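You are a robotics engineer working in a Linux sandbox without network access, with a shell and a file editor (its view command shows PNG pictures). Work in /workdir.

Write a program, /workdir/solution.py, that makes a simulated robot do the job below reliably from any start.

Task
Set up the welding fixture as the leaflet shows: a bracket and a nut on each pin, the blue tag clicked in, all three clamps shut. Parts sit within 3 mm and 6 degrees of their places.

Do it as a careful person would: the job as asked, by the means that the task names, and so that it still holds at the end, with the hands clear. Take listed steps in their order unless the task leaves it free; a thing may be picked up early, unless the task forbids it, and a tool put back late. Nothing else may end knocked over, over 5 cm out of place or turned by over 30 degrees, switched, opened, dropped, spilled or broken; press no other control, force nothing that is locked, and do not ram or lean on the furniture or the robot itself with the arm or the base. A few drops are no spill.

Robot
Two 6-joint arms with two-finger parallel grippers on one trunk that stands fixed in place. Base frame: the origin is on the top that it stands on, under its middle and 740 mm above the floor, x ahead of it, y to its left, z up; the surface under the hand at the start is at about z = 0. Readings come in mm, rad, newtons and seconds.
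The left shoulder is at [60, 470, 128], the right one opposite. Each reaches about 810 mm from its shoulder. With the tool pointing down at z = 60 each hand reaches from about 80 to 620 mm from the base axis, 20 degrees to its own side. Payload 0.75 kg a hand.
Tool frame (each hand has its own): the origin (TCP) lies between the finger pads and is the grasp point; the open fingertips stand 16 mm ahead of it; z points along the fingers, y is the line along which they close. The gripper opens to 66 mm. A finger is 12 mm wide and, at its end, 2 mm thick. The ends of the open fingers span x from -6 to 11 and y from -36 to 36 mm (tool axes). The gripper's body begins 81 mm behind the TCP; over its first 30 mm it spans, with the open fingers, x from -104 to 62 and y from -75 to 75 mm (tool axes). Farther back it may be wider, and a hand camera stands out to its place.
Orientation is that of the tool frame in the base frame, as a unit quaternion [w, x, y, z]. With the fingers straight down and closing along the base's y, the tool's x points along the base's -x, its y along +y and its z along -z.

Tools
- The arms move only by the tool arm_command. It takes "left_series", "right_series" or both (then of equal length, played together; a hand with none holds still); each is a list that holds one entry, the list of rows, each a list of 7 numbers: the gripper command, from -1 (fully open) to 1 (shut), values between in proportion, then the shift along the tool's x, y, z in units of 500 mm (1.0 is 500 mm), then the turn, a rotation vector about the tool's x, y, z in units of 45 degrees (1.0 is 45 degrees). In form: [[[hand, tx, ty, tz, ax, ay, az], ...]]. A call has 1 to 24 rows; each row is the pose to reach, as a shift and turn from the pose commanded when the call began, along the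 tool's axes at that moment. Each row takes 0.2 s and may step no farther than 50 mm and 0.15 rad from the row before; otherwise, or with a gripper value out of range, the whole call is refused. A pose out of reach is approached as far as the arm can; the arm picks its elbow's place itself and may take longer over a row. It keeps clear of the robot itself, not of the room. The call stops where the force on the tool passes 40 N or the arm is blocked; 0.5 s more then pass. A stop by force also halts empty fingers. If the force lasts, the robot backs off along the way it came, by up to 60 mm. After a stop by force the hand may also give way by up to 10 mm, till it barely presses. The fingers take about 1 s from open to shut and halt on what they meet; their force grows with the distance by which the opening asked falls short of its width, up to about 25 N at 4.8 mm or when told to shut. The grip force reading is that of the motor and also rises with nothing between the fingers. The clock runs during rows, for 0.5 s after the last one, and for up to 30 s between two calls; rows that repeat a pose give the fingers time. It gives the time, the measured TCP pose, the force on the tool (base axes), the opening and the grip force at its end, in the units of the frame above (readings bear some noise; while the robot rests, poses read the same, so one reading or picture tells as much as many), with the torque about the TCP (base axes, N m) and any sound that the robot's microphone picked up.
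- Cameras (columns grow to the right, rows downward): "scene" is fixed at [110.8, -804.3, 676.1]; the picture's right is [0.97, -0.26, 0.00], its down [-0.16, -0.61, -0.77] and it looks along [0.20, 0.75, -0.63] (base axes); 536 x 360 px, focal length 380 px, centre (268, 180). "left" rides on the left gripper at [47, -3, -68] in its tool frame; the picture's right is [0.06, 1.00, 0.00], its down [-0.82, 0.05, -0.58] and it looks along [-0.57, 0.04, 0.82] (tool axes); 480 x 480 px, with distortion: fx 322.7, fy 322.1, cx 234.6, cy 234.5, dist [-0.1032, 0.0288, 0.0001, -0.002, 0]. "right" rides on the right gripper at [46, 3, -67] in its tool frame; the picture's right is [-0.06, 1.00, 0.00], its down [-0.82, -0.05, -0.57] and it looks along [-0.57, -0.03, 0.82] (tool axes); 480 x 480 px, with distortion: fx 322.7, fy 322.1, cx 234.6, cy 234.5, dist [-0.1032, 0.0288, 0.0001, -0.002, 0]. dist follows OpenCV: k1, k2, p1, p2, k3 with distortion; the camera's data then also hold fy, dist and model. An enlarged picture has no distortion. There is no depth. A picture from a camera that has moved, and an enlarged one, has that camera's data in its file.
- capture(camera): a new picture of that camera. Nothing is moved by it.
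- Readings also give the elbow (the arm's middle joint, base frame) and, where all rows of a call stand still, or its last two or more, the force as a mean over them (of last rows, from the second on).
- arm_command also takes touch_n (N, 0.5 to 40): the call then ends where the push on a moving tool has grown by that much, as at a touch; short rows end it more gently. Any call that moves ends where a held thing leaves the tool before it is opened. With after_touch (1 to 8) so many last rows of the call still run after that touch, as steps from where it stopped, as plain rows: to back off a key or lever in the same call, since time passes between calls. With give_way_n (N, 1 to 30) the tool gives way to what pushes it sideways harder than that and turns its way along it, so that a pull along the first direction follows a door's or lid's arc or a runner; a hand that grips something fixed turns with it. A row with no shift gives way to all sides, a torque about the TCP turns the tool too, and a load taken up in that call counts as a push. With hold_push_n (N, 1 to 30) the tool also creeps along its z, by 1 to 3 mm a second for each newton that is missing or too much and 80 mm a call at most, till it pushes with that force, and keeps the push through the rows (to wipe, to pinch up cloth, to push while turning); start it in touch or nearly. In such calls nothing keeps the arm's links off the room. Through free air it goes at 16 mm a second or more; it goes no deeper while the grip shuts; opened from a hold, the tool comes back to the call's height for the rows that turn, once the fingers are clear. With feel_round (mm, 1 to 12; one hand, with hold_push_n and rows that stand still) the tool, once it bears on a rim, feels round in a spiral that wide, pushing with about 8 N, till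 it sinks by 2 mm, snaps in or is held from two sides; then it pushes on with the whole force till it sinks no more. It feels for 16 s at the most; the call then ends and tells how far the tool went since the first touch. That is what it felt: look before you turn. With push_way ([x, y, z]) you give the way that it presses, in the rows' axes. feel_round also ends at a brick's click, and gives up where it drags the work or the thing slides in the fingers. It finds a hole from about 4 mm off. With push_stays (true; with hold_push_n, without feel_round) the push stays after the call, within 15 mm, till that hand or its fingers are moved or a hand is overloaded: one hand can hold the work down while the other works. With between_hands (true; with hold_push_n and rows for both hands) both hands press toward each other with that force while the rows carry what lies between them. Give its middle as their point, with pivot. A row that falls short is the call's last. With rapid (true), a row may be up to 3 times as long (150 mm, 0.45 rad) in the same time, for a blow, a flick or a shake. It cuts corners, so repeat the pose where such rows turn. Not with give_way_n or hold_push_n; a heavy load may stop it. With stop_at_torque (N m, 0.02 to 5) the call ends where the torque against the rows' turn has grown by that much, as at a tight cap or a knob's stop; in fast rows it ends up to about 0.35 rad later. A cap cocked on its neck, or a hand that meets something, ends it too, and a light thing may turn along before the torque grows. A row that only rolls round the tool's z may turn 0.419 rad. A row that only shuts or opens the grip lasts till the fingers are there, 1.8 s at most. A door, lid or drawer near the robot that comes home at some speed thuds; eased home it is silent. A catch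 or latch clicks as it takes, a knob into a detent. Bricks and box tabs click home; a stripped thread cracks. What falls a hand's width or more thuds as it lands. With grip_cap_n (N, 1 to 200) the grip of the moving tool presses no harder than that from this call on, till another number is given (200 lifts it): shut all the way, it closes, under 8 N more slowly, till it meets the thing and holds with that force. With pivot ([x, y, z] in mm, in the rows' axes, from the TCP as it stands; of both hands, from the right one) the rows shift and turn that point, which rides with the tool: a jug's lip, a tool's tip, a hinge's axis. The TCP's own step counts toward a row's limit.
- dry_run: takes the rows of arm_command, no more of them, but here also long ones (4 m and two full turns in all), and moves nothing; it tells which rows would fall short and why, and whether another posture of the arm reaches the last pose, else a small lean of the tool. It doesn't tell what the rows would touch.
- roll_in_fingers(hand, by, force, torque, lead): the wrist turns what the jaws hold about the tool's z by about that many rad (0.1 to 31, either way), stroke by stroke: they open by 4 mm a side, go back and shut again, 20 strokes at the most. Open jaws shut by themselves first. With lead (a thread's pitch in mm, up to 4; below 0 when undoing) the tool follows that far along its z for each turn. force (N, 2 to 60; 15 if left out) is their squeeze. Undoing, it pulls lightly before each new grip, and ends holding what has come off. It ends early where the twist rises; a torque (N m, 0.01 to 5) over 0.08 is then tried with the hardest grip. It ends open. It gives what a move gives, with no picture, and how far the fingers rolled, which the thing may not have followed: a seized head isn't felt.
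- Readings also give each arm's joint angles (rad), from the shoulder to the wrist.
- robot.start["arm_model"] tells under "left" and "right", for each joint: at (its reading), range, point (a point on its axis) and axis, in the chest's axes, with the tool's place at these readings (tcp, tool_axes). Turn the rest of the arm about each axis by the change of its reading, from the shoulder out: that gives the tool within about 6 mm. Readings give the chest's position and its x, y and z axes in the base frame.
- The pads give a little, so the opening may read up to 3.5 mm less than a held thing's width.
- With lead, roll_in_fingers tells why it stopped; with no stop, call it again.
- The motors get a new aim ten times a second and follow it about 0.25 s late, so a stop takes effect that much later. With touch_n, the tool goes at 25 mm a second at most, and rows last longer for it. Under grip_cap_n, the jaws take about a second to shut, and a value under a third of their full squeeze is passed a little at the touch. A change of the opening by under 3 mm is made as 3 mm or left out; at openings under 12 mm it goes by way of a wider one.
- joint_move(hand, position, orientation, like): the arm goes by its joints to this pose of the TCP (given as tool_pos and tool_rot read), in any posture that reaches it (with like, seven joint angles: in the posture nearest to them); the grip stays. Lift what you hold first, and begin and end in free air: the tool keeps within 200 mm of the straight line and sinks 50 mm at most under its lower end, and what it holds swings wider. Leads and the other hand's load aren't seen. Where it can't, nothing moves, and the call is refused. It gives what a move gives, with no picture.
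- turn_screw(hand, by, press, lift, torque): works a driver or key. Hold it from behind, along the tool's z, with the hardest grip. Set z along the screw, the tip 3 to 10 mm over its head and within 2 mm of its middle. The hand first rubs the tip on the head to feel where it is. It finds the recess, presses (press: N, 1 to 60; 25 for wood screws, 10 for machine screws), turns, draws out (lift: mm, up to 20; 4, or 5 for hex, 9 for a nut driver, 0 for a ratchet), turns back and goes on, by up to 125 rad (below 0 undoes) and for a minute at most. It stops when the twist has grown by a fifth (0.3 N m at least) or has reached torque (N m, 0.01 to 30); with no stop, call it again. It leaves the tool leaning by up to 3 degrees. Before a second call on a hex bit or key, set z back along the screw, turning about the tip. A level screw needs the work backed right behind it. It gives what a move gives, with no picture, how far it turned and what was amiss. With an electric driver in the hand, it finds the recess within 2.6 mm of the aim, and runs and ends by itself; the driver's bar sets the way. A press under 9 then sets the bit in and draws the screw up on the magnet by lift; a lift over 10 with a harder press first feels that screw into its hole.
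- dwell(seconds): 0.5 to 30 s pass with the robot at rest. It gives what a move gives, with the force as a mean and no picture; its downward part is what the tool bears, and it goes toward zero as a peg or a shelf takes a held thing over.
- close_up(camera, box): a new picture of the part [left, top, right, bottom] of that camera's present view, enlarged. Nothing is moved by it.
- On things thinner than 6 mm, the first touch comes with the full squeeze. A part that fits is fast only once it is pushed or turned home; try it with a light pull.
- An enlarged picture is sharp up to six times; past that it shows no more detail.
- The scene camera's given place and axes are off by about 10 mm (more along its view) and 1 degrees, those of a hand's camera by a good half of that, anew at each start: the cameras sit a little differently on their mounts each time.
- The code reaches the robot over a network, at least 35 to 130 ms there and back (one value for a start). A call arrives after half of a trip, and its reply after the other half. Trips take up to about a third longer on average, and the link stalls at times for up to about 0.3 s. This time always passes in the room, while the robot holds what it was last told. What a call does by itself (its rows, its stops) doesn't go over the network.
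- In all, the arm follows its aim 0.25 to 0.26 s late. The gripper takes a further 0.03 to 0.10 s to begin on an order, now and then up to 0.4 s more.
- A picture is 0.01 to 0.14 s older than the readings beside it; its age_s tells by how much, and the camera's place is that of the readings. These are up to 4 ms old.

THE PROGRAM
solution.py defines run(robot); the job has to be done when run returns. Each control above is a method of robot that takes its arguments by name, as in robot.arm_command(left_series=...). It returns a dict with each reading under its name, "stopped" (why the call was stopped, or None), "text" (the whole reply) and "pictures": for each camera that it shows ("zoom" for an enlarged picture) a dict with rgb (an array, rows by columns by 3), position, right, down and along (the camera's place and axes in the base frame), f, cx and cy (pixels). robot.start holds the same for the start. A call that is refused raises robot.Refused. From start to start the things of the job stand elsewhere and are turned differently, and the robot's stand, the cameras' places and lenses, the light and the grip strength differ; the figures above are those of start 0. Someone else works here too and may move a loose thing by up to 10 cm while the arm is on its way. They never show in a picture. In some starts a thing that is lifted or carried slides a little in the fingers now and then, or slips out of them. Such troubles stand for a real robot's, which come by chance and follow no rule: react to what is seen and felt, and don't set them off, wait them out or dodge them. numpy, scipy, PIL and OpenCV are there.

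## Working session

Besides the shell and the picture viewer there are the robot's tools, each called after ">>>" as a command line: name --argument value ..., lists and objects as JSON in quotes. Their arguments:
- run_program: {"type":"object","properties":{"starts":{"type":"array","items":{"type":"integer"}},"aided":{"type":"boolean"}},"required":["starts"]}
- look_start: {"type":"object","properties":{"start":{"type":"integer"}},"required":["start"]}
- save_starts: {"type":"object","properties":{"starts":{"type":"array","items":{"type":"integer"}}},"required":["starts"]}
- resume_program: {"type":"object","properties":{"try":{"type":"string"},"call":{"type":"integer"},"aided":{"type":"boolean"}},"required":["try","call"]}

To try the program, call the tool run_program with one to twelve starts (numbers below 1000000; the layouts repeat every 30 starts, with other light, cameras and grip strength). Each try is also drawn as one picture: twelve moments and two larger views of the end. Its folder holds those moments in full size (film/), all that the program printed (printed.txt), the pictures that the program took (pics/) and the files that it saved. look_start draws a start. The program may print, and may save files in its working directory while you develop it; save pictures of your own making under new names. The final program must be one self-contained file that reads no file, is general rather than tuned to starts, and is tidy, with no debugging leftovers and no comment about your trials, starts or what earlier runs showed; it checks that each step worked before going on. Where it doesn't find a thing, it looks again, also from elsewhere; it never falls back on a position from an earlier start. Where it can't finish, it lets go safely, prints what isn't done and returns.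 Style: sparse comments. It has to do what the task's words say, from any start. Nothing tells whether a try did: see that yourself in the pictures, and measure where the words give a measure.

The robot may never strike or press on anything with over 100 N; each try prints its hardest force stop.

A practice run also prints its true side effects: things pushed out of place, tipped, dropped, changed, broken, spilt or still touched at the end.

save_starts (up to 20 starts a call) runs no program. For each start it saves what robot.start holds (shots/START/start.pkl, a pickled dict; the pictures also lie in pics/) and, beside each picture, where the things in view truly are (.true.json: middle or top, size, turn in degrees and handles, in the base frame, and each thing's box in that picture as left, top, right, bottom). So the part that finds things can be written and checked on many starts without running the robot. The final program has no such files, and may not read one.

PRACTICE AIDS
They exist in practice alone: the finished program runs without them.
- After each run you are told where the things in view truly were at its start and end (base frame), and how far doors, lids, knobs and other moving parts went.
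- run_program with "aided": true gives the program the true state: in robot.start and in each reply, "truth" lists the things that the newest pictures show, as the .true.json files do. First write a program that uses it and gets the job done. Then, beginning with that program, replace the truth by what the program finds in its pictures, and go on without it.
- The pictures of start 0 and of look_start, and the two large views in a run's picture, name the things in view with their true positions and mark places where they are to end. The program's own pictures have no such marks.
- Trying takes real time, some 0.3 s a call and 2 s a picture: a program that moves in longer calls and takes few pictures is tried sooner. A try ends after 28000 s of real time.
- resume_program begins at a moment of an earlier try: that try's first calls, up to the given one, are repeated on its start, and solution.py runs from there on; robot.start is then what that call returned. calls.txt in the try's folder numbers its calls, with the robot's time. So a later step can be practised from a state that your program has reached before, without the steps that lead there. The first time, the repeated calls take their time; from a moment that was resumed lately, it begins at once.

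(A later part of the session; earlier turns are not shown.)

>>> run_program --starts '[112,113,114,115,116,117,118,119,120,121,122,123]'

```text
start 112: the program ran to its end; ended at 1171 s after 673 calls; force stops 0; side effects: none; picture: runs/057_start112/film.png
truly, at the start (base frame, mm): copper electrode middle [125.0, -86.0, 15.0], turned 136.0 degrees; white rest block middle [600.0, -300.0, 21.0], turned -24.0 degrees; bracket blank middle [160.0, 235.0, 17.0], turned -2.0 degrees; copper electrode middle [288.0, -462.0, 15.0], turned -106.0 degrees; white rest block middle [153.0, -259.0, 21.0], turned 95.0 degrees; bracket blank middle [380.0, 360.0, 17.0], turned -173.0 degrees; copper electrode middle [494.0, -273.0, 15.0], turned -8.0 degrees; white rest block middle [366.0, -461.0, 21.0], turned -60.0 degrees; bracket blank middle [474.0, 206.0, 17.0], turned -67.0 degrees; weld nut middle [348.0, -266.0, 24.0], turned -119.0 degrees; blue data tag middle [522.0, -13.0, 13.0], turned 117.0 degrees; middle red clamp middle [454.0, 0.0, 79.0], turned to 90.0 degrees (shut 0.0, open 90.0); left red clamp middle [454.0, 100.0, 79.0], turned to 90.0 degrees (shut 0.0, open 90.0); right red clamp middle [454.0, -100.0, 79.0], turned to 90.0 degrees (shut 0.0, open 90.0); pin and nut holder middle [286.0, -253.0, 13.0], turned -119.0 degrees; leaflet middle [658.0, -5.0, 133.0], turned -89.0 degrees
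truly, at the end (base frame, mm): black locating pin middle [295.0, 100.0, 35.0], turned -100.0 degrees; white rest block middle [371.0, 0.0, 29.0], turned 90.0 degrees; bracket blank middle [311.0, -1.0, 55.0], turned 179.0 degrees; weld nut middle [296.0, 99.0, 45.0], turned 149.0 degrees; black locating pin middle [296.0, 0.0, 35.0], turned -105.0 degrees; white rest block middle [370.0, 101.0, 29.0], turned -90.0 degrees; bracket blank middle [309.0, 99.0, 55.0], turned -179.0 degrees; weld nut middle [296.0, 1.0, 45.0], turned -90.0 degrees; black locating pin middle [295.0, -100.0, 35.0], turned -90.0 degrees; white rest block middle [370.0, -100.0, 29.0], turned -90.0 degrees; bracket blank middle [310.0, -100.0, 55.0], turned 179.0 degrees; weld nut middle [295.0, -99.0, 45.0], turned -90.0 degrees; blue data tag middle [233.0, -50.0, 21.0], turned -42.0 degrees; middle red clamp middle [414.0, 0.0, 93.0], turned to -0.0 degrees (shut 0.0, open 90.0); left red clamp middle [414.0, 100.0, 93.0], turned to 0.0 degrees (shut 0.0, open 90.0); right red clamp middle [414.0, -100.0, 93.0], turned to -0.0 degrees (shut 0.0, open 90.0)
truly, parts that move: middle red clamp turns from 0 (shut) to 90 (open) degrees: 90 at the start, -0 to 90 on the way, -0 at the end; left red clamp turns from 0 (shut) to 90 (open) degrees: 90 at the start, 0 to 90 on the way, 0 at the end; right red clamp turns from 0 (shut) to 90 (open) degrees: 90 at the start, -0 to 90 on the way, -0 at the end
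336 trouble: the block is not where it was
456 trouble: stopped in row 6 (left hand): the held thing left the tool; the commanded pose is now the measured one
673 The fixture is set up.

start 113: the program ran to its end; ended at 1309 s after 1074 calls; force stops 0; side effects: none; picture: runs/057_start113/film.png
truly, at the start (base frame, mm): copper electrode middle [172.0, -385.0, 15.0], turned -90.0 degrees; white rest block middle [42.0, -326.0, 21.0], turned -139.0 degrees; bracket blank middle [194.0, 298.0, 17.0], turned 115.0 degrees; copper electrode middle [370.0, -88.0, 15.0], turned 102.0 degrees; white rest block middle [230.0, -526.0, 21.0], turned 85.0 degrees; bracket blank middle [0.0, 186.0, 17.0], turned -139.0 degrees; white rest block middle [276.0, -338.0, 21.0], turned 10.0 degrees; bracket blank middle [439.0, 355.0, 17.0], turned 44.0 degrees; blue data tag middle [377.0, -359.0, 13.0], turned 71.0 degrees; pin and nut holder middle [296.0, -241.0, 13.0], turned -80.0 degrees; right red clamp middle [354.0, -100.0, 79.0], turned to 90.0 degrees (shut 0.0, open 90.0); left red clamp middle [354.0, 100.0, 79.0], turned to 90.0 degrees (shut 0.0, open 90.0); leaflet middle [525.0, -86.0, 133.0], turned -87.0 degrees
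truly, at the end (base frame, mm): black locating pin middle [196.0, -100.0, 35.0], turned -60.0 degrees; white rest block middle [271.0, 101.0, 29.0], turned 90.0 degrees; bracket blank middle [209.0, 0.0, 55.0], turned 179.0 degrees; weld nut middle [195.0, -99.0, 45.0], turned -90.0 degrees; black locating pin middle [195.0, 1.0, 35.0], turned -46.0 degrees; white rest block middle [271.0, -100.0, 29.0], turned -90.0 degrees; bracket blank middle [209.0, -100.0, 55.0], turned 179.0 degrees; weld nut middle [194.0, 1.0, 45.0], turned -90.0 degrees; white rest block middle [270.0, -1.0, 29.0], turned -90.0 degrees; bracket blank middle [209.0, 99.0, 55.0], turned -179.0 degrees; weld nut middle [194.0, 99.0, 45.0], turned -148.0 degrees; blue data tag middle [133.0, -50.0, 21.0], turned 132.0 degrees; middle red clamp middle [314.0, 0.0, 93.0], turned to -0.0 degrees (shut 0.0, open 90.0); left red clamp middle [314.0, 100.0, 93.0], turned to -0.0 degrees (shut 0.0, open 90.0); right red clamp middle [314.0, -100.0, 93.0], turned to -0.0 degrees (shut 0.0, open 90.0); leaflet middle [526.0, -86.0, 133.0], turned -87.0 degrees
truly, parts that move: right red clamp turns from 0 (shut) to 90 (open) degrees: 90 at the start, -0 to 90 on the way, -0 at the end; left red clamp turns from 0 (shut) to 90 (open) degrees: 90 at the start, -0 to 90 on the way, -0 at the end; middle red clamp turns from 0 (shut) to 90 (open) degrees: 90 at the start, -0 to 90 on the way, -0 at the end
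260 trouble: the electrode is not where it was
1074 The fixture is set up.

start 114: the program ran to its end; ended at 1119 s after 659 calls; force stops 0; side effects: none; picture: runs/057_start114/film.png
truly, at the start (base frame, mm): copper electrode middle [397.0, -200.0, 15.0], turned 53.0 degrees; black locating pin middle [190.0, -184.0, 31.0], turned -91.0 degrees; white rest block middle [35.0, -255.0, 21.0], turned -67.0 degrees; bracket blank middle [79.0, 263.0, 17.0], turned -73.0 degrees; copper electrode middle [475.0, -283.0, 15.0], turned 56.0 degrees; black locating pin middle [250.0, -185.0, 31.0], turned -91.0 degrees; white rest block middle [436.0, -119.0, 21.0], turned -87.0 degrees; bracket blank middle [303.0, 322.0, 17.0], turned -106.0 degrees; weld nut middle [251.0, -149.0, 24.0], turned -91.0 degrees; copper electrode middle [324.0, -245.0, 15.0], turned 67.0 degrees; black locating pin middle [310.0, -186.0, 31.0], turned -91.0 degrees; white rest block middle [393.0, -348.0, 21.0], turned 21.0 degrees; bracket blank middle [553.0, 347.0, 17.0], turned -38.0 degrees; weld nut middle [310.0, -150.0, 24.0], turned -91.0 degrees; blue data tag middle [291.0, -352.0, 13.0], turned -143.0 degrees; middle red clamp middle [404.0, 50.0, 79.0], turned to 90.0 degrees (shut 0.0, open 90.0)
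truly, at the end (base frame, mm): black locating pin middle [246.0, 151.0, 35.0], turned -124.0 degrees; white rest block middle [320.0, 50.0, 29.0], turned 90.0 degrees; bracket blank middle [261.0, -50.0, 55.0], turned 179.0 degrees; weld nut middle [246.0, 149.0, 45.0], turned -150.0 degrees; black locating pin middle [245.0, 51.0, 35.0], turned -165.0 degrees; white rest block middle [320.0, 150.0, 29.0], turned -90.0 degrees; bracket blank middle [259.0, 51.0, 55.0], turned 179.0 degrees; weld nut middle [245.0, 50.0, 45.0], turned -90.0 degrees; black locating pin middle [246.0, -50.0, 35.0], turned -76.0 degrees; white rest block middle [319.0, -50.0, 29.0], turned -90.0 degrees; bracket blank middle [260.0, 151.0, 55.0], turned 179.0 degrees; weld nut middle [246.0, -50.0, 45.0], turned -30.0 degrees; blue data tag middle [183.0, 0.0, 21.0], turned -97.0 degrees; middle red clamp middle [364.0, 50.0, 93.0], turned to 0.0 degrees (shut 0.0, open 90.0); left red clamp middle [364.0, 150.0, 93.0], turned to 0.0 degrees (shut 0.0, open 90.0); right red clamp middle [364.0, -50.0, 93.0], turned to -0.0 degrees (shut 0.0, open 90.0)
truly, parts that move: middle red clamp turns from 0 (shut) to 90 (open) degrees: 90 at the start, -0 to 90 on the way, 0 at the end; left red clamp turns from 0 (shut) to 90 (open) degrees: 90 at the start, -0 to 90 on the way, 0 at the end; right red clamp turns from 0 (shut) to 90 (open) degrees: 90 at the start, -0 to 90 on the way, -0 at the end
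659 The fixture is set up.

start 115: the program ran to its end; ended at 1263 s after 961 calls; force stops 0; side effects: none; picture: runs/057_start115/film.png
truly, at the start (base frame, mm): copper electrode middle [568.0, -353.0, 15.0], turned 52.0 degrees; black locating pin middle [272.0, -246.0, 31.0], turned -92.0 degrees; white rest block middle [239.0, -478.0, 21.0], turned 92.0 degrees; bracket blank middle [165.0, 329.0, 17.0], turned 0.0 degrees; weld nut middle [273.0, -210.0, 24.0], turned -92.0 degrees; copper electrode middle [488.0, -209.0, 15.0], turned -111.0 degrees; black locating pin middle [332.0, -248.0, 31.0], turned -92.0 degrees; white rest block middle [179.0, -381.0, 21.0], turned 102.0 degrees; bracket blank middle [386.0, 312.0, 17.0], turned -85.0 degrees; weld nut middle [333.0, -212.0, 24.0], turned -92.0 degrees; copper electrode middle [448.0, -327.0, 15.0], turned 154.0 degrees; black locating pin middle [392.0, -250.0, 31.0], turned -92.0 degrees; white rest block middle [325.0, -488.0, 21.0], turned 45.0 degrees; bracket blank middle [529.0, 320.0, 17.0], turned 52.0 degrees; weld nut middle [393.0, -214.0, 24.0], turned -92.0 degrees; blue data tag middle [178.0, -299.0, 13.0], turned 24.0 degrees
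truly, at the end (base frame, mm): white rest block middle [370.0, 1.0, 29.0], turned 90.0 degrees; bracket blank middle [309.0, 1.0, 55.0], turned 179.0 degrees; weld nut middle [294.0, 102.0, 45.0], turned -89.0 degrees; black locating pin middle [295.0, 1.0, 35.0], turned -75.0 degrees; white rest block middle [370.0, 100.0, 29.0], turned -90.0 degrees; bracket blank middle [309.0, -100.0, 55.0], turned 179.0 degrees; weld nut middle [295.0, 2.0, 45.0], turned -90.0 degrees; black locating pin middle [295.0, -99.0, 35.0], turned -60.0 degrees; white rest block middle [370.0, -100.0, 29.0], turned -90.0 degrees; bracket blank middle [310.0, 101.0, 55.0], turned 180.0 degrees; weld nut middle [295.0, -98.0, 45.0], turned -90.0 degrees; blue data tag middle [233.0, -50.0, 21.0], turned 40.0 degrees; left red clamp middle [414.0, 100.0, 93.0], turned to 0.0 degrees (shut 0.0, open 90.0); middle red clamp middle [414.0, 0.0, 93.0], turned to -0.0 degrees (shut 0.0, open 90.0); right red clamp middle [414.0, -100.0, 93.0], turned to 0.0 degrees (shut 0.0, open 90.0); leaflet middle [643.0, -17.0, 133.0], turned -92.0 degrees
truly, parts that move: right red clamp turns from 0 (shut) to 90 (open) degrees: 90 at the start, -0 to 90 on the way, 0 at the end; middle red clamp turns from 0 (shut) to 90 (open) degrees: 90 at the start, -0 to 90 on the way, -0 at the end; left red clamp turns from 0 (shut) to 90 (open) degrees: 90 at the start, 0 to 90 on the way, 0 at the end
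961 The fixture is set up.

start 116: the program ran to its end; ended at 1338 s after 928 calls; force stops 0; side effects: none; picture: runs/057_start116/film.png
truly, at the start (base frame, mm): copper electrode middle [225.0, -311.0, 15.0], turned -14.0 degrees; black locating pin middle [160.0, -240.0, 31.0], turned -70.0 degrees; white rest block middle [283.0, -327.0, 21.0], turned -69.0 degrees; bracket blank middle [152.0, 291.0, 17.0], turned -45.0 degrees; weld nut middle [148.0, -206.0, 24.0], turned -70.0 degrees; copper electrode middle [219.0, -385.0, 15.0], turned 31.0 degrees; black locating pin middle [217.0, -219.0, 31.0], turned -70.0 degrees; white rest block middle [495.0, -189.0, 21.0], turned 65.0 degrees; bracket blank middle [361.0, 371.0, 17.0], turned -95.0 degrees; weld nut middle [204.0, -185.0, 24.0], turned -70.0 degrees; copper electrode middle [153.0, -342.0, 15.0], turned 11.0 degrees; black locating pin middle [273.0, -198.0, 31.0], turned -70.0 degrees; white rest block middle [442.0, -274.0, 21.0], turned -169.0 degrees; bracket blank middle [491.0, 217.0, 17.0], turned -97.0 degrees; weld nut middle [261.0, -165.0, 24.0], turned -70.0 degrees; blue data tag middle [405.0, -188.0, 13.0], turned 1.0 degrees
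truly, at the end (base frame, mm): black locating pin middle [295.0, -49.0, 35.0], turned -77.0 degrees; white rest block middle [370.0, -50.0, 29.0], turned 90.0 degrees; bracket blank middle [310.0, 49.0, 55.0], turned 180.0 degrees; weld nut middle [296.0, -48.0, 45.0], turned -90.0 degrees; black locating pin middle [296.0, 50.0, 35.0], turned -58.0 degrees; white rest block middle [370.0, 150.0, 29.0], turned 90.0 degrees; bracket blank middle [309.0, 151.0, 55.0], turned -180.0 degrees; weld nut middle [296.0, 51.0, 45.0], turned 151.0 degrees; black locating pin middle [295.0, 150.0, 35.0], turned -180.0 degrees; white rest block middle [370.0, 50.0, 29.0], turned 90.0 degrees; bracket blank middle [310.0, -48.0, 55.0], turned 179.0 degrees; weld nut middle [295.0, 150.0, 45.0], turned -90.0 degrees; blue data tag middle [233.0, 0.0, 21.0], turned 31.0 degrees; middle red clamp middle [414.0, 50.0, 93.0], turned to 0.0 degrees (shut 0.0, open 90.0); left red clamp middle [414.0, 150.0, 93.0], turned to 0.0 degrees (shut 0.0, open 90.0); right red clamp middle [414.0, -50.0, 93.0], turned to -0.0 degrees (shut 0.0, open 90.0)
truly, parts that move: middle red clamp turns from 0 (shut) to 90 (open) degrees: 0 at the start, 0 to 0 on the way, 0 at the end; left red clamp turns from 0 (shut) to 90 (open) degrees: 0 at the start, 0 to 0 on the way, 0 at the end; right red clamp turns from 0 (shut) to 90 (open) degrees: -0 at the start, -0 to -0 on the way, -0 at the end
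928 The fixture is set up.

start 117: the program ran to its end; ended at 1242 s after 770 calls; force stops 0; side effects: none; picture: runs/057_start117/film.png
truly, at the start (base frame, mm): copper electrode middle [497.0, -169.0, 15.0], turned -23.0 degrees; black locating pin middle [210.0, -275.0, 31.0], turned -106.0 degrees; white rest block middle [449.0, -333.0, 21.0], turned -4.0 degrees; bracket blank middle [107.0, 247.0, 17.0], turned 123.0 degrees; copper electrode middle [126.0, -161.0, 15.0], turned 119.0 degrees; black locating pin middle [268.0, -291.0, 31.0], turned -106.0 degrees; white rest block middle [219.0, -522.0, 21.0], turned -106.0 degrees; bracket blank middle [333.0, 324.0, 17.0], turned -65.0 degrees; weld nut middle [277.0, -257.0, 24.0], turned -106.0 degrees; copper electrode middle [59.0, -260.0, 15.0], turned -59.0 degrees; black locating pin middle [325.0, -308.0, 31.0], turned -106.0 degrees; white rest block middle [403.0, -467.0, 21.0], turned 47.0 degrees; bracket blank middle [510.0, 292.0, 17.0], turned 166.0 degrees; weld nut middle [335.0, -273.0, 24.0], turned -106.0 degrees; blue data tag middle [504.0, 84.0, 13.0], turned -132.0 degrees; middle red clamp middle [454.0, 0.0, 79.0], turned to 90.0 degrees (shut 0.0, open 90.0)
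truly, at the end (base frame, mm): black locating pin middle [296.0, 101.0, 35.0], turned -89.0 degrees; white rest block middle [370.0, 101.0, 29.0], turned -90.0 degrees; bracket blank middle [311.0, -99.0, 55.0], turned 180.0 degrees; weld nut middle [296.0, 101.0, 45.0], turned -90.0 degrees; black locating pin middle [295.0, 0.0, 35.0], turned -91.0 degrees; white rest block middle [371.0, -99.0, 29.0], turned -90.0 degrees; bracket blank middle [311.0, 102.0, 55.0], turned 180.0 degrees; weld nut middle [294.0, 0.0, 45.0], turned -90.0 degrees; black locating pin middle [296.0, -100.0, 35.0], turned -76.0 degrees; white rest block middle [370.0, -1.0, 29.0], turned -90.0 degrees; bracket blank middle [309.0, -1.0, 55.0], turned 179.0 degrees; weld nut middle [297.0, -99.0, 45.0], turned -90.0 degrees; blue data tag middle [233.0, -50.0, 21.0], turned 157.0 degrees; middle red clamp middle [414.0, 0.0, 93.0], turned to 0.0 degrees (shut 0.0, open 90.0); left red clamp middle [414.0, 100.0, 93.0], turned to -0.0 degrees (shut 0.0, open 90.0); right red clamp middle [414.0, -100.0, 93.0], turned to -0.0 degrees (shut 0.0, open 90.0)
truly, parts that move: middle red clamp turns from 0 (shut) to 90 (open) degrees: 90 at the start, -0 to 90 on the way, 0 at the end; right red clamp turns from 0 (shut) to 90 (open) degrees: 90 at the start, -0 to 90 on the way, -0 at the end; left red clamp turns from 0 (shut) to 90 (open) degrees: 90 at the start, -0 to 90 on the way, -0 at the end
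510 trouble: the bracket is not where it was
770 The fixture is set up.

start 118: the program ran to its end; ended at 1197 s after 798 calls; force stops 1, the hardest at 40 N; side effects: none; picture: runs/057_start118/film.png
truly, at the start (base frame, mm): copper electrode middle [499.0, -195.0, 15.0], turned -14.0 degrees; white rest block middle [369.0, -272.0, 21.0], turned 96.0 degrees; bracket blank middle [319.0, 373.0, 17.0], turned -123.0 degrees; copper electrode middle [99.0, 11.0, 15.0], turned -70.0 degrees; black locating pin middle [239.0, -143.0, 31.0], turned -88.0 degrees; white rest block middle [441.0, -120.0, 21.0], turned 12.0 degrees; bracket blank middle [90.0, 262.0, 17.0], turned 86.0 degrees; weld nut middle [237.0, -107.0, 24.0], turned -88.0 degrees; copper electrode middle [369.0, -141.0, 15.0], turned -88.0 degrees; black locating pin middle [298.0, -142.0, 31.0], turned -88.0 degrees; white rest block middle [164.0, -344.0, 21.0], turned -67.0 degrees; bracket blank middle [592.0, 351.0, 17.0], turned 12.0 degrees; weld nut middle [297.0, -106.0, 24.0], turned -88.0 degrees; blue data tag middle [435.0, -220.0, 13.0], turned -51.0 degrees; right red clamp middle [454.0, 0.0, 79.0], turned to 90.0 degrees (shut 0.0, open 90.0); middle red clamp middle [454.0, 100.0, 79.0], turned to 90.0 degrees (shut 0.0, open 90.0)
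truly, at the end (base frame, mm): black locating pin middle [295.0, 0.0, 35.0], turned -106.0 degrees; white rest block middle [371.0, 100.0, 29.0], turned -90.0 degrees; bracket blank middle [310.0, 200.0, 55.0], turned -180.0 degrees; weld nut middle [295.0, 0.0, 45.0], turned -90.0 degrees; black locating pin middle [296.0, 101.0, 35.0], turned -90.0 degrees; white rest block middle [371.0, 200.0, 29.0], turned 90.0 degrees; bracket blank middle [308.0, 0.0, 55.0], turned 180.0 degrees; weld nut middle [296.0, 100.0, 45.0], turned -150.0 degrees; black locating pin middle [295.0, 200.0, 35.0], turned -29.0 degrees; white rest block middle [370.0, 0.0, 29.0], turned 90.0 degrees; bracket blank middle [311.0, 100.0, 55.0], turned 180.0 degrees; weld nut middle [297.0, 200.0, 45.0], turned -150.0 degrees; blue data tag middle [233.0, 50.0, 21.0], turned -7.0 degrees; middle red clamp middle [414.0, 100.0, 93.0], turned to -0.0 degrees (shut 0.0, open 90.0); left red clamp middle [414.0, 200.0, 93.0], turned to -0.0 degrees (shut 0.0, open 90.0); right red clamp middle [414.0, 0.0, 93.0], turned to -0.0 degrees (shut 0.0, open 90.0)
truly, parts that move: right red clamp turns from 0 (shut) to 90 (open) degrees: 90 at the start, 0 to 90 on the way, -0 at the end; middle red clamp turns from 0 (shut) to 90 (open) degrees: 90 at the start, -0 to 90 on the way, -0 at the end; left red clamp turns from 0 (shut) to 90 (open) degrees: 90 at the start, -0 to 90 on the way, -0 at the end
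510 trouble: stopped in row 7 (right hand): the held thing left the tool; the commanded pose is now the measured one
798 The fixture is set up.

start 119: the program ran to its end; ended at 1178 s after 745 calls; force stops 0; side effects: none; picture: runs/057_start119/film.png
truly, at the start (base frame, mm): copper electrode middle [283.0, -323.0, 15.0], turned 101.0 degrees; white rest block middle [350.0, -321.0, 21.0], turned 73.0 degrees; bracket blank middle [71.0, 178.0, 17.0], turned -118.0 degrees; copper electrode middle [508.0, -294.0, 15.0], turned -165.0 degrees; black locating pin middle [289.0, -156.0, 31.0], turned -96.0 degrees; white rest block middle [575.0, -260.0, 21.0], turned -71.0 degrees; bracket blank middle [251.0, 451.0, 17.0], turned -84.0 degrees; weld nut middle [294.0, -120.0, 24.0], turned -96.0 degrees; copper electrode middle [271.0, -227.0, 15.0], turned 105.0 degrees; black locating pin middle [349.0, -162.0, 31.0], turned -96.0 degrees; white rest block middle [483.0, -156.0, 21.0], turned -28.0 degrees; bracket blank middle [460.0, 447.0, 17.0], turned -81.0 degrees; weld nut middle [353.0, -127.0, 24.0], turned -96.0 degrees; blue data tag middle [46.0, -98.0, 13.0], turned 34.0 degrees; right red clamp middle [454.0, 0.0, 79.0], turned to 90.0 degrees (shut 0.0, open 90.0); middle red clamp middle [454.0, 100.0, 79.0], turned to 90.0 degrees (shut 0.0, open 90.0)
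truly, at the end (base frame, mm): black locating pin middle [294.0, 200.0, 35.0], turned -48.0 degrees; white rest block middle [370.0, 1.0, 29.0], turned -90.0 degrees; bracket blank middle [311.0, 0.0, 55.0], turned 180.0 degrees; weld nut middle [293.0, 200.0, 45.0], turned -30.0 degrees; black locating pin middle [294.0, 101.0, 35.0], turned -75.0 degrees; white rest block middle [370.0, 101.0, 29.0], turned -90.0 degrees; bracket blank middle [309.0, 200.0, 55.0], turned -180.0 degrees; weld nut middle [294.0, 101.0, 45.0], turned -149.0 degrees; black locating pin middle [295.0, 0.0, 35.0], turned -90.0 degrees; white rest block middle [370.0, 201.0, 29.0], turned 90.0 degrees; bracket blank middle [308.0, 101.0, 55.0], turned 179.0 degrees; weld nut middle [296.0, 1.0, 45.0], turned -90.0 degrees; blue data tag middle [233.0, 50.0, 21.0], turned 138.0 degrees; middle red clamp middle [414.0, 100.0, 93.0], turned to -0.0 degrees (shut 0.0, open 90.0); left red clamp middle [414.0, 200.0, 93.0], turned to -0.0 degrees (shut 0.0, open 90.0); right red clamp middle [414.0, 0.0, 93.0], turned to -0.0 degrees (shut 0.0, open 90.0)
truly, parts that move: right red clamp turns from 0 (shut) to 90 (open) degrees: 90 at the start, -0 to 90 on the way, -0 at the end; middle red clamp turns from 0 (shut) to 90 (open) degrees: 90 at the start, -0 to 90 on the way, -0 at the end; left red clamp turns from 0 (shut) to 90 (open) degrees: 90 at the start, -0 to 90 on the way, -0 at the end
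188 trouble: the electrode is not where it was
745 The fixture is set up.

start 120: the program ran to its end; ended at 1215 s after 722 calls; force stops 0; side effects: none; picture: runs/057_start120/film.png
truly, at the start (base frame, mm): copper electrode middle [330.0, -324.0, 15.0], turned 168.0 degrees; black locating pin middle [260.0, -212.0, 31.0], turned -85.0 degrees; white rest block middle [130.0, -66.0, 21.0], turned 174.0 degrees; bracket blank middle [65.0, 281.0, 17.0], turned -5.0 degrees; weld nut middle [257.0, -176.0, 24.0], turned -85.0 degrees; copper electrode middle [506.0, -18.0, 15.0], turned -39.0 degrees; black locating pin middle [320.0, -206.0, 31.0], turned -85.0 degrees; white rest block middle [172.0, -178.0, 21.0], turned -83.0 degrees; bracket blank middle [349.0, 367.0, 17.0], turned -106.0 degrees; weld nut middle [316.0, -170.0, 24.0], turned -85.0 degrees; copper electrode middle [240.0, -444.0, 15.0], turned -102.0 degrees; black locating pin middle [379.0, -201.0, 31.0], turned -85.0 degrees; white rest block middle [484.0, -268.0, 21.0], turned 106.0 degrees; bracket blank middle [473.0, 296.0, 17.0], turned 103.0 degrees; weld nut middle [376.0, -165.0, 24.0], turned -85.0 degrees; blue data tag middle [442.0, -185.0, 13.0], turned 43.0 degrees
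truly, at the end (base frame, mm): black locating pin middle [296.0, -49.0, 35.0], turned -76.0 degrees; white rest block middle [370.0, 150.0, 29.0], turned 90.0 degrees; bracket blank middle [311.0, -50.0, 55.0], turned 179.0 degrees; weld nut middle [295.0, -48.0, 45.0], turned -90.0 degrees; black locating pin middle [296.0, 50.0, 35.0], turned -60.0 degrees; white rest block middle [370.0, 50.0, 29.0], turned 90.0 degrees; bracket blank middle [308.0, 150.0, 55.0], turned 180.0 degrees; weld nut middle [296.0, 51.0, 45.0], turned -30.0 degrees; black locating pin middle [295.0, 150.0, 35.0], turned 139.0 degrees; white rest block middle [370.0, -50.0, 29.0], turned -90.0 degrees; bracket blank middle [309.0, 49.0, 55.0], turned 179.0 degrees; weld nut middle [295.0, 149.0, 45.0], turned -90.0 degrees; blue data tag middle [233.0, 0.0, 21.0], turned 72.0 degrees; middle red clamp middle [414.0, 50.0, 93.0], turned to -0.0 degrees (shut 0.0, open 90.0); left red clamp middle [414.0, 150.0, 93.0], turned to -0.0 degrees (shut 0.0, open 90.0); right red clamp middle [414.0, -50.0, 93.0], turned to 0.1 degrees (shut 0.0, open 90.0)
truly, parts that move: middle red clamp turns from 0 (shut) to 90 (open) degrees: -0 at the start, -0 to -0 on the way, -0 at the end; left red clamp turns from 0 (shut) to 90 (open) degrees: -0 at the start, -0 to -0 on the way, -0 at the end; right red clamp turns from 0 (shut) to 90 (open) degrees: 0.1 at the start, 0.1 to 0.1 on the way, 0.1 at the end
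722 The fixture is set up.

start 121: the program ran to its end; ended at 1287 s after 800 calls; force stops 0; side effects: none; picture: runs/057_start121/film.png
truly, at the start (base frame, mm): copper electrode middle [376.0, -459.0, 15.0], turned 162.0 degrees; black locating pin middle [324.0, -368.0, 31.0], turned -106.0 degrees; white rest block middle [507.0, -566.0, 21.0], turned 132.0 degrees; bracket blank middle [242.0, 133.0, 17.0], turned -8.0 degrees; weld nut middle [334.0, -333.0, 24.0], turned -106.0 degrees; copper electrode middle [121.0, -268.0, 15.0], turned -176.0 degrees; black locating pin middle [382.0, -385.0, 31.0], turned -106.0 degrees; white rest block middle [118.0, -331.0, 21.0], turned 146.0 degrees; bracket blank middle [224.0, 264.0, 17.0], turned 152.0 degrees; weld nut middle [392.0, -350.0, 24.0], turned -106.0 degrees; copper electrode middle [219.0, -482.0, 15.0], turned 7.0 degrees; black locating pin middle [439.0, -401.0, 31.0], turned -106.0 degrees; white rest block middle [523.0, -446.0, 21.0], turned 86.0 degrees; bracket blank middle [433.0, 204.0, 17.0], turned 70.0 degrees; weld nut middle [449.0, -367.0, 24.0], turned -106.0 degrees; blue data tag middle [524.0, -309.0, 13.0], turned -138.0 degrees
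truly, at the end (base frame, mm): black locating pin middle [295.0, 0.0, 35.0], turned -74.0 degrees; white rest block middle [371.0, -200.0, 29.0], turned 90.0 degrees; bracket blank middle [309.0, -199.0, 55.0], turned 178.0 degrees; weld nut middle [296.0, 1.0, 45.0], turned -90.0 degrees; copper electrode middle [295.0, 0.0, 23.0], turned 167.0 degrees; black locating pin middle [295.0, -99.0, 35.0], turned -60.0 degrees; white rest block middle [370.0, 1.0, 29.0], turned -90.0 degrees; bracket blank middle [309.0, 0.0, 55.0], turned 180.0 degrees; weld nut middle [296.0, -99.0, 45.0], turned -90.0 degrees; black locating pin middle [295.0, -199.0, 35.0], turned -75.0 degrees; white rest block middle [370.0, -99.0, 29.0], turned -90.0 degrees; bracket blank middle [310.0, -99.0, 55.0], turned 179.0 degrees; weld nut middle [296.0, -198.0, 45.0], turned -90.0 degrees; blue data tag middle [233.0, -150.0, 21.0], turned -92.0 degrees; middle red clamp middle [414.0, -100.0, 93.0], turned to -0.0 degrees (shut 0.0, open 90.0); left red clamp middle [414.0, 0.0, 93.0], turned to 0.0 degrees (shut 0.0, open 90.0)
truly, parts that move: middle red clamp turns from 0 (shut) to 90 (open) degrees: -0 at the start, -0 to -0 on the way, -0 at the end; left red clamp turns from 0 (shut) to 90 (open) degrees: 0 at the start, 0 to 0 on the way, 0 at the end
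473 trouble: the block is not where it was
800 The fixture is set up.

start 122: the program ran to its end; ended at 1365 s after 858 calls; force stops 0; side effects: none; picture: runs/057_start122/film.png
truly, at the start (base frame, mm): copper electrode middle [153.0, -367.0, 15.0], turned -147.0 degrees; black locating pin middle [249.0, -272.0, 31.0], turned -114.0 degrees; white rest block middle [542.0, -411.0, 21.0], turned 10.0 degrees; bracket blank middle [174.0, 325.0, 17.0], turned -101.0 degrees; weld nut middle [263.0, -239.0, 24.0], turned -114.0 degrees; copper electrode middle [266.0, -391.0, 15.0], turned 103.0 degrees; black locating pin middle [304.0, -296.0, 31.0], turned -114.0 degrees; white rest block middle [295.0, -495.0, 21.0], turned 36.0 degrees; bracket blank middle [276.0, 279.0, 17.0], turned -94.0 degrees; weld nut middle [318.0, -263.0, 24.0], turned -114.0 degrees; copper electrode middle [438.0, -257.0, 15.0], turned 67.0 degrees; black locating pin middle [359.0, -320.0, 31.0], turned -114.0 degrees; white rest block middle [153.0, -229.0, 21.0], turned -30.0 degrees; bracket blank middle [522.0, 299.0, 17.0], turned 160.0 degrees; weld nut middle [373.0, -287.0, 24.0], turned -114.0 degrees; blue data tag middle [342.0, -404.0, 13.0], turned -59.0 degrees
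truly, at the end (base frame, mm): white rest block middle [371.0, 1.0, 29.0], turned -90.0 degrees; bracket blank middle [310.0, 1.0, 55.0], turned -180.0 degrees; white rest block middle [370.0, -100.0, 29.0], turned -90.0 degrees; bracket blank middle [309.0, -99.0, 55.0], turned 179.0 degrees; weld nut middle [295.0, 0.0, 45.0], turned -90.0 degrees; black locating pin middle [295.0, -99.0, 35.0], turned -75.0 degrees; white rest block middle [370.0, 101.0, 29.0], turned 90.0 degrees; bracket blank middle [309.0, 100.0, 55.0], turned 180.0 degrees; weld nut middle [294.0, -99.0, 45.0], turned -90.0 degrees; blue data tag middle [233.0, -50.0, 21.0], turned -17.0 degrees; pin and nut holder middle [309.0, -281.0, 13.0], turned -113.0 degrees; right red clamp middle [414.0, -100.0, 93.0], turned to -0.0 degrees (shut 0.0, open 90.0); left red clamp middle [414.0, 100.0, 93.0], turned to 0.0 degrees (shut 0.0, open 90.0)
truly, parts that move: right red clamp turns from 0 (shut) to 90 (open) degrees: -0 at the start, -0 to -0 on the way, -0 at the end; left red clamp turns from 0 (shut) to 90 (open) degrees: 0 at the start, 0 to 0 on the way, 0 at the end
415 trouble: the block is not where it was
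546 trouble: the bracket is not where it was
793 trouble: a clamp's handle is not in the fingers
801 trouble: a clamp's handle is not in the fingers
808 trouble: a clamp's handle is not in the fingers
815 trouble: a clamp's handle is not in the fingers
823 trouble: a clamp's handle is not in the fingers
830 trouble: a clamp's handle is not in the fingers
838 trouble: a clamp's handle is not in the fingers
846 trouble: a clamp's handle is not in the fingers
853 trouble: a clamp's handle is not in the fingers
853 Giving up: a clamp's handle is not in the fingers
858 Not done: 1 x clamp shut

start 123: the program ran to its end; ended at 1454 s after 994 calls; force stops 1, the hardest at 40 N; side effects: none; picture: runs/057_start123/film.png
truly, at the start (base frame, mm): copper electrode middle [293.0, -446.0, 15.0], turned -43.0 degrees; black locating pin middle [236.0, -151.0, 31.0], turned -95.0 degrees; white rest block middle [255.0, -299.0, 21.0], turned -41.0 degrees; bracket blank middle [131.0, 185.0, 17.0], turned -86.0 degrees; weld nut middle [239.0, -115.0, 24.0], turned -95.0 degrees; copper electrode middle [77.0, -199.0, 15.0], turned -126.0 degrees; black locating pin middle [296.0, -156.0, 31.0], turned -95.0 degrees; white rest block middle [512.0, -191.0, 21.0], turned 151.0 degrees; bracket blank middle [280.0, 382.0, 17.0], turned -78.0 degrees; weld nut middle [299.0, -120.0, 24.0], turned -95.0 degrees; copper electrode middle [146.0, -167.0, 15.0], turned -171.0 degrees; white rest block middle [189.0, -289.0, 21.0], turned 89.0 degrees; bracket blank middle [410.0, 427.0, 17.0], turned 69.0 degrees; weld nut middle [359.0, -125.0, 24.0], turned -95.0 degrees; blue data tag middle [169.0, 17.0, 13.0], turned 168.0 degrees; left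 red clamp middle [454.0, 200.0, 79.0], turned to 90.0 degrees (shut 0.0, open 90.0)
truly, at the end (base frame, mm): black locating pin middle [296.0, 199.0, 35.0], turned -90.0 degrees; white rest block middle [370.0, 0.0, 29.0], turned -90.0 degrees; bracket blank middle [311.0, 0.0, 55.0], turned -180.0 degrees; weld nut middle [296.0, 199.0, 45.0], turned -150.0 degrees; black locating pin middle [295.0, 100.0, 35.0], turned -85.0 degrees; white rest block middle [371.0, 200.0, 29.0], turned -90.0 degrees; bracket blank middle [309.0, 101.0, 55.0], turned 179.0 degrees; weld nut middle [296.0, 101.0, 45.0], turned -31.0 degrees; black locating pin middle [296.0, 0.0, 35.0], turned -84.0 degrees; white rest block middle [370.0, 99.0, 29.0], turned 90.0 degrees; bracket blank middle [309.0, 199.0, 55.0], turned 180.0 degrees; weld nut middle [296.0, 1.0, 45.0], turned -90.0 degrees; blue data tag middle [233.0, 50.0, 21.0], turned 167.0 degrees; middle red clamp middle [414.0, 100.0, 93.0], turned to -0.0 degrees (shut 0.0, open 90.0); left red clamp middle [414.0, 200.0, 93.0], turned to 0.1 degrees (shut 0.0, open 90.0); right red clamp middle [414.0, 0.0, 93.0], turned to 0.0 degrees (shut 0.0, open 90.0)
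truly, parts that move: left red clamp turns from 0 (shut) to 90 (open) degrees: 90 at the start, 0.1 to 90 on the way, 0.1 at the end; right red clamp turns from 0 (shut) to 90 (open) degrees: 90 at the start, 0 to 90 on the way, 0 at the end; middle red clamp turns from 0 (shut) to 90 (open) degrees: 90 at the start, -0 to 90 on the way, -0 at the end
390 trouble: stopped in row 8 (right hand): the held thing left the tool; the commanded pose is now the measured one
678 trouble: stopped in row 5 (right hand): the held thing left the tool; the commanded pose is now the measured one
694 trouble: stopped in row 7 (right hand): the held thing left the tool; the commanded pose is now the measured one
994 The fixture is set up.
```

```bash
cd /workdir; ls runs/057_start122 | head -30; awk '$1>=720 && $1<=900' runs/057_start122/trace.txt | grep -v ckpt | cut -c1-170 | head -120
```

```text
calls.txt
ck_0.pkl
ck_108.pkl
ck_127.pkl
ck_130.pkl
ck_147.pkl
ck_154.pkl
ck_163.pkl
ck_258.pkl
ck_265.pkl
ck_282.pkl
ck_289.pkl
ck_305.pkl
ck_312.pkl
ck_329.pkl
ck_337.pkl
ck_354.pkl
ck_362.pkl
ck_379.pkl
ck_387.pkl
ck_404.pkl
ck_411.pkl
ck_419.pkl
ck_423.pkl
ck_440.pkl
ck_449.pkl
ck_466.pkl
ck_473.pkl
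ck_488.pkl
ck_495.pkl
720   swing 27 20.2 [0.8 0.6 -5.2] 18.2 [] None
721   swing 37 32.3 [4.0 3.0 -4.9] 18.2 [] None
722   swing 47 46.7 [1.0 1.8 -6.6] 18.2 [] None
723   swing 56 56.1 [1.9 2.5 -6.4] 18.2 [] None
724   swing 66 65.2 [2.3 2.0 -6.7] 18.1 [] None
725   swing 69 69.1 [2.4 1.9 -5.8] 18.1 [] None
726   swing 73 74.7 [-3.4 -1.9 -8.4] 18.1 [] None
727   swing 76 78.0 [-2.4 -1.1 -6.5] 18.0 ['heard: click'] None
734   lever 91.0 0.7264150943396226
734 #141 lever  r [0.0 0.0 0.0 0.0 -6.7 0.0] 0 0.00 None x1.0
734 shut right [0.2 0.3 -0.9] 0.38527716765198544 0.33756548787943763
737   land [-0.7 0.3 0.4] [-3.0 -3.4 1.9]
738   grip 19.6
739   swing 10 2.5 [11.9 13.2 -8.9] 19.6 [] None
740   swing 19 14.7 [11.8 12.8 -5.8] 19.4 [] None
741   swing 29 27.4 [1.7 2.6 -7.9] 19.6 [] None
742   swing 39 35.2 [6.8 7.9 -6.2] 19.6 [] None
743   swing 49 45.2 [13.3 15.4 -3.6] 19.7 [] None
744   swing 58 55.4 [14.0 16.4 -3.0] 19.7 [] None
745   swing 68 65.7 [16.0 19.9 -1.4] 19.7 [] None
746   swing 72 70.4 [6.9 9.5 -5.1] 19.8 [] None
747   swing 75 73.3 [15.8 19.9 -0.7] 19.7 [] None
748   swing 78 79.9 [10.6 15.5 -1.6] 20.0 [] None
749   swing 82 82.2 [9.8 14.4 -5.2] 19.9 ['heard: click'] None
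756   lever 90.0 0.7547169811320755
756 #142 lever  r [0.0 0.0 0.0 0.0 -5.7 0.0] 0 0.00 None x1.0
756 shut left [0.2 -0.1 -1.0] 0.17217148778346544 0.047851065171344784
761   land [-0.2 -0.4 -0.8] [1.7 -1.4 3.7]
762   grip 18.5
763   swing 8 3.5 [-7.7 5.8 -7.1] 18.4 [] None
764   swing 18 12.6 [-1.8 1.4 -6.7] 18.5 [] None
765   swing 28 21.8 [4.8 -3.2 -6.5] 18.5 [] None
766   swing 38 35.1 [3.0 -1.7 -6.4] 18.5 [] None
767   swing 47 47.1 [1.4 -0.3 -7.3] 18.6 [] None
768   swing 57 55.4 [1.5 -0.9 -7.1] 18.6 [] None
769   swing 67 65.0 [2.8 -2.5 -6.9] 18.4 [] None
770   swing 70 70.4 [-0.2 -0.0 -7.8] 18.2 [] None
771   swing 74 71.4 [9.2 -8.5 -3.3] 18.2 [] None
772   swing 77 77.8 [3.7 -4.0 -4.5] 18.2 [] None
773   swing 81 79.8 [3.1 -3.6 -6.0] 18.2 ['heard: click'] None
781   lever 96.0 0.7924528301886793
781 #143 lever  l [0.0 0.0 0.0 0.0 -11.7 0.0] 0 0.00 None x1.0
784   lever 94.0 0.8529411764705882
784 #144 lever  l [0.0 0.0 0.0 0.0 0.0 0.0] 0 0.00 None x1.0
784   lever 43.52941176470588 0.9402985074626866
784 #145 lever  l [0.0 0.0 0.0 0.0 0.0 0.0] 0 0.00 None x1.0
787   lever 44.8 0.8773584905660378
787 #146 lever  l [0.0 0.0 0.0 0.0 45.2 0.0] 0 0.00 None x1.0
787   lever 90.00000000000001 0.7452830188679245
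787 #147 lever  l [0.0 0.0 0.0 0.0 0.0 0.0] 0 0.00 None x1.0
787 shut left [-0.4 -0.1 -0.9] 0.3588399852389803 0.35158566979351386
791   land [-0.0 1.3 -1.5] [-2.6 2.6 1.8]
792   land [-0.3 1.3 -1.0] [3.7 -4.6 3.7]
793   grip 11.3
793 trouble: a clamp's handle is not in the fingers
796 shut left [-0.4 -0.1 -0.9] 0.3588399852389803 0.35158566979351386
799   land [-0.8 -0.2 -3.0] [-1.1 1.2 2.2]
800   land [0.8 -1.1 0.2] [1.5 -2.4 3.7]
801   grip 10.3
801 trouble: a clamp's handle is not in the fingers
804 shut left [-0.4 -0.1 -0.9] 0.3588399852389803 0.35158566979351386
807   land [-0.2 -0.6 0.9] [-2.2 2.3 2.0]
808   grip 10.2
808 trouble: a clamp's handle is not in the fingers
811 shut left [-0.4 -0.1 -0.9] 0.3588399852389803 0.35158566979351386
814   land [0.7 0.4 -0.0] [2.1 -3.4 4.3]
815   grip 10.6
815 trouble: a clamp's handle is not in the fingers
818 shut left [-0.4 -0.1 -0.9] 0.3588399852389803 0.35158566979351386
821   land [-0.3 0.7 -4.1] [-3.4 4.2 1.2]
822   land [1.0 0.1 0.6] [2.3 -3.3 3.8]
823   grip 10.3
823 trouble: a clamp's handle is not in the fingers
826 shut left [-0.4 -0.1 -0.9] 0.3588399852389803 0.35158566979351386
829   land [-0.6 -0.4 -0.4] [1.9 -3.0 3.8]
830   grip 10.6
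830 trouble: a clamp's handle is not in the fingers
833 shut left [-0.4 -0.1 -0.9] 0.3588399852389803 0.35158566979351386
836   land [-0.1 0.6 -2.3] [-5.8 6.8 -0.0]
837   land [0.8 -0.3 2.4] [2.4 -2.6 3.7]
838   grip 10.4
838 trouble: a clamp's handle is not in the fingers
841 shut left [-0.4 -0.1 -0.9] 0.3588399852389803 0.35158566979351386
844   land [0.1 0.7 -3.5] [-0.6 0.5 2.6]
845   land [0.1 -0.6 -0.7] [2.2 -2.5 3.7]
846   grip 10.6
846 trouble: a clamp's handle is not in the fingers
849 shut left [-0.4 -0.1 -0.9] 0.3588399852389803 0.35158566979351386
852   land [-0.5 -0.2 -1.9] [1.9 -3.2 3.9]
853   grip 10.6
853 trouble: a clamp's handle is not in the fingers
853 Giving up: a clamp's handle is not in the fingers
858 Not done: 1 x clamp shut
```

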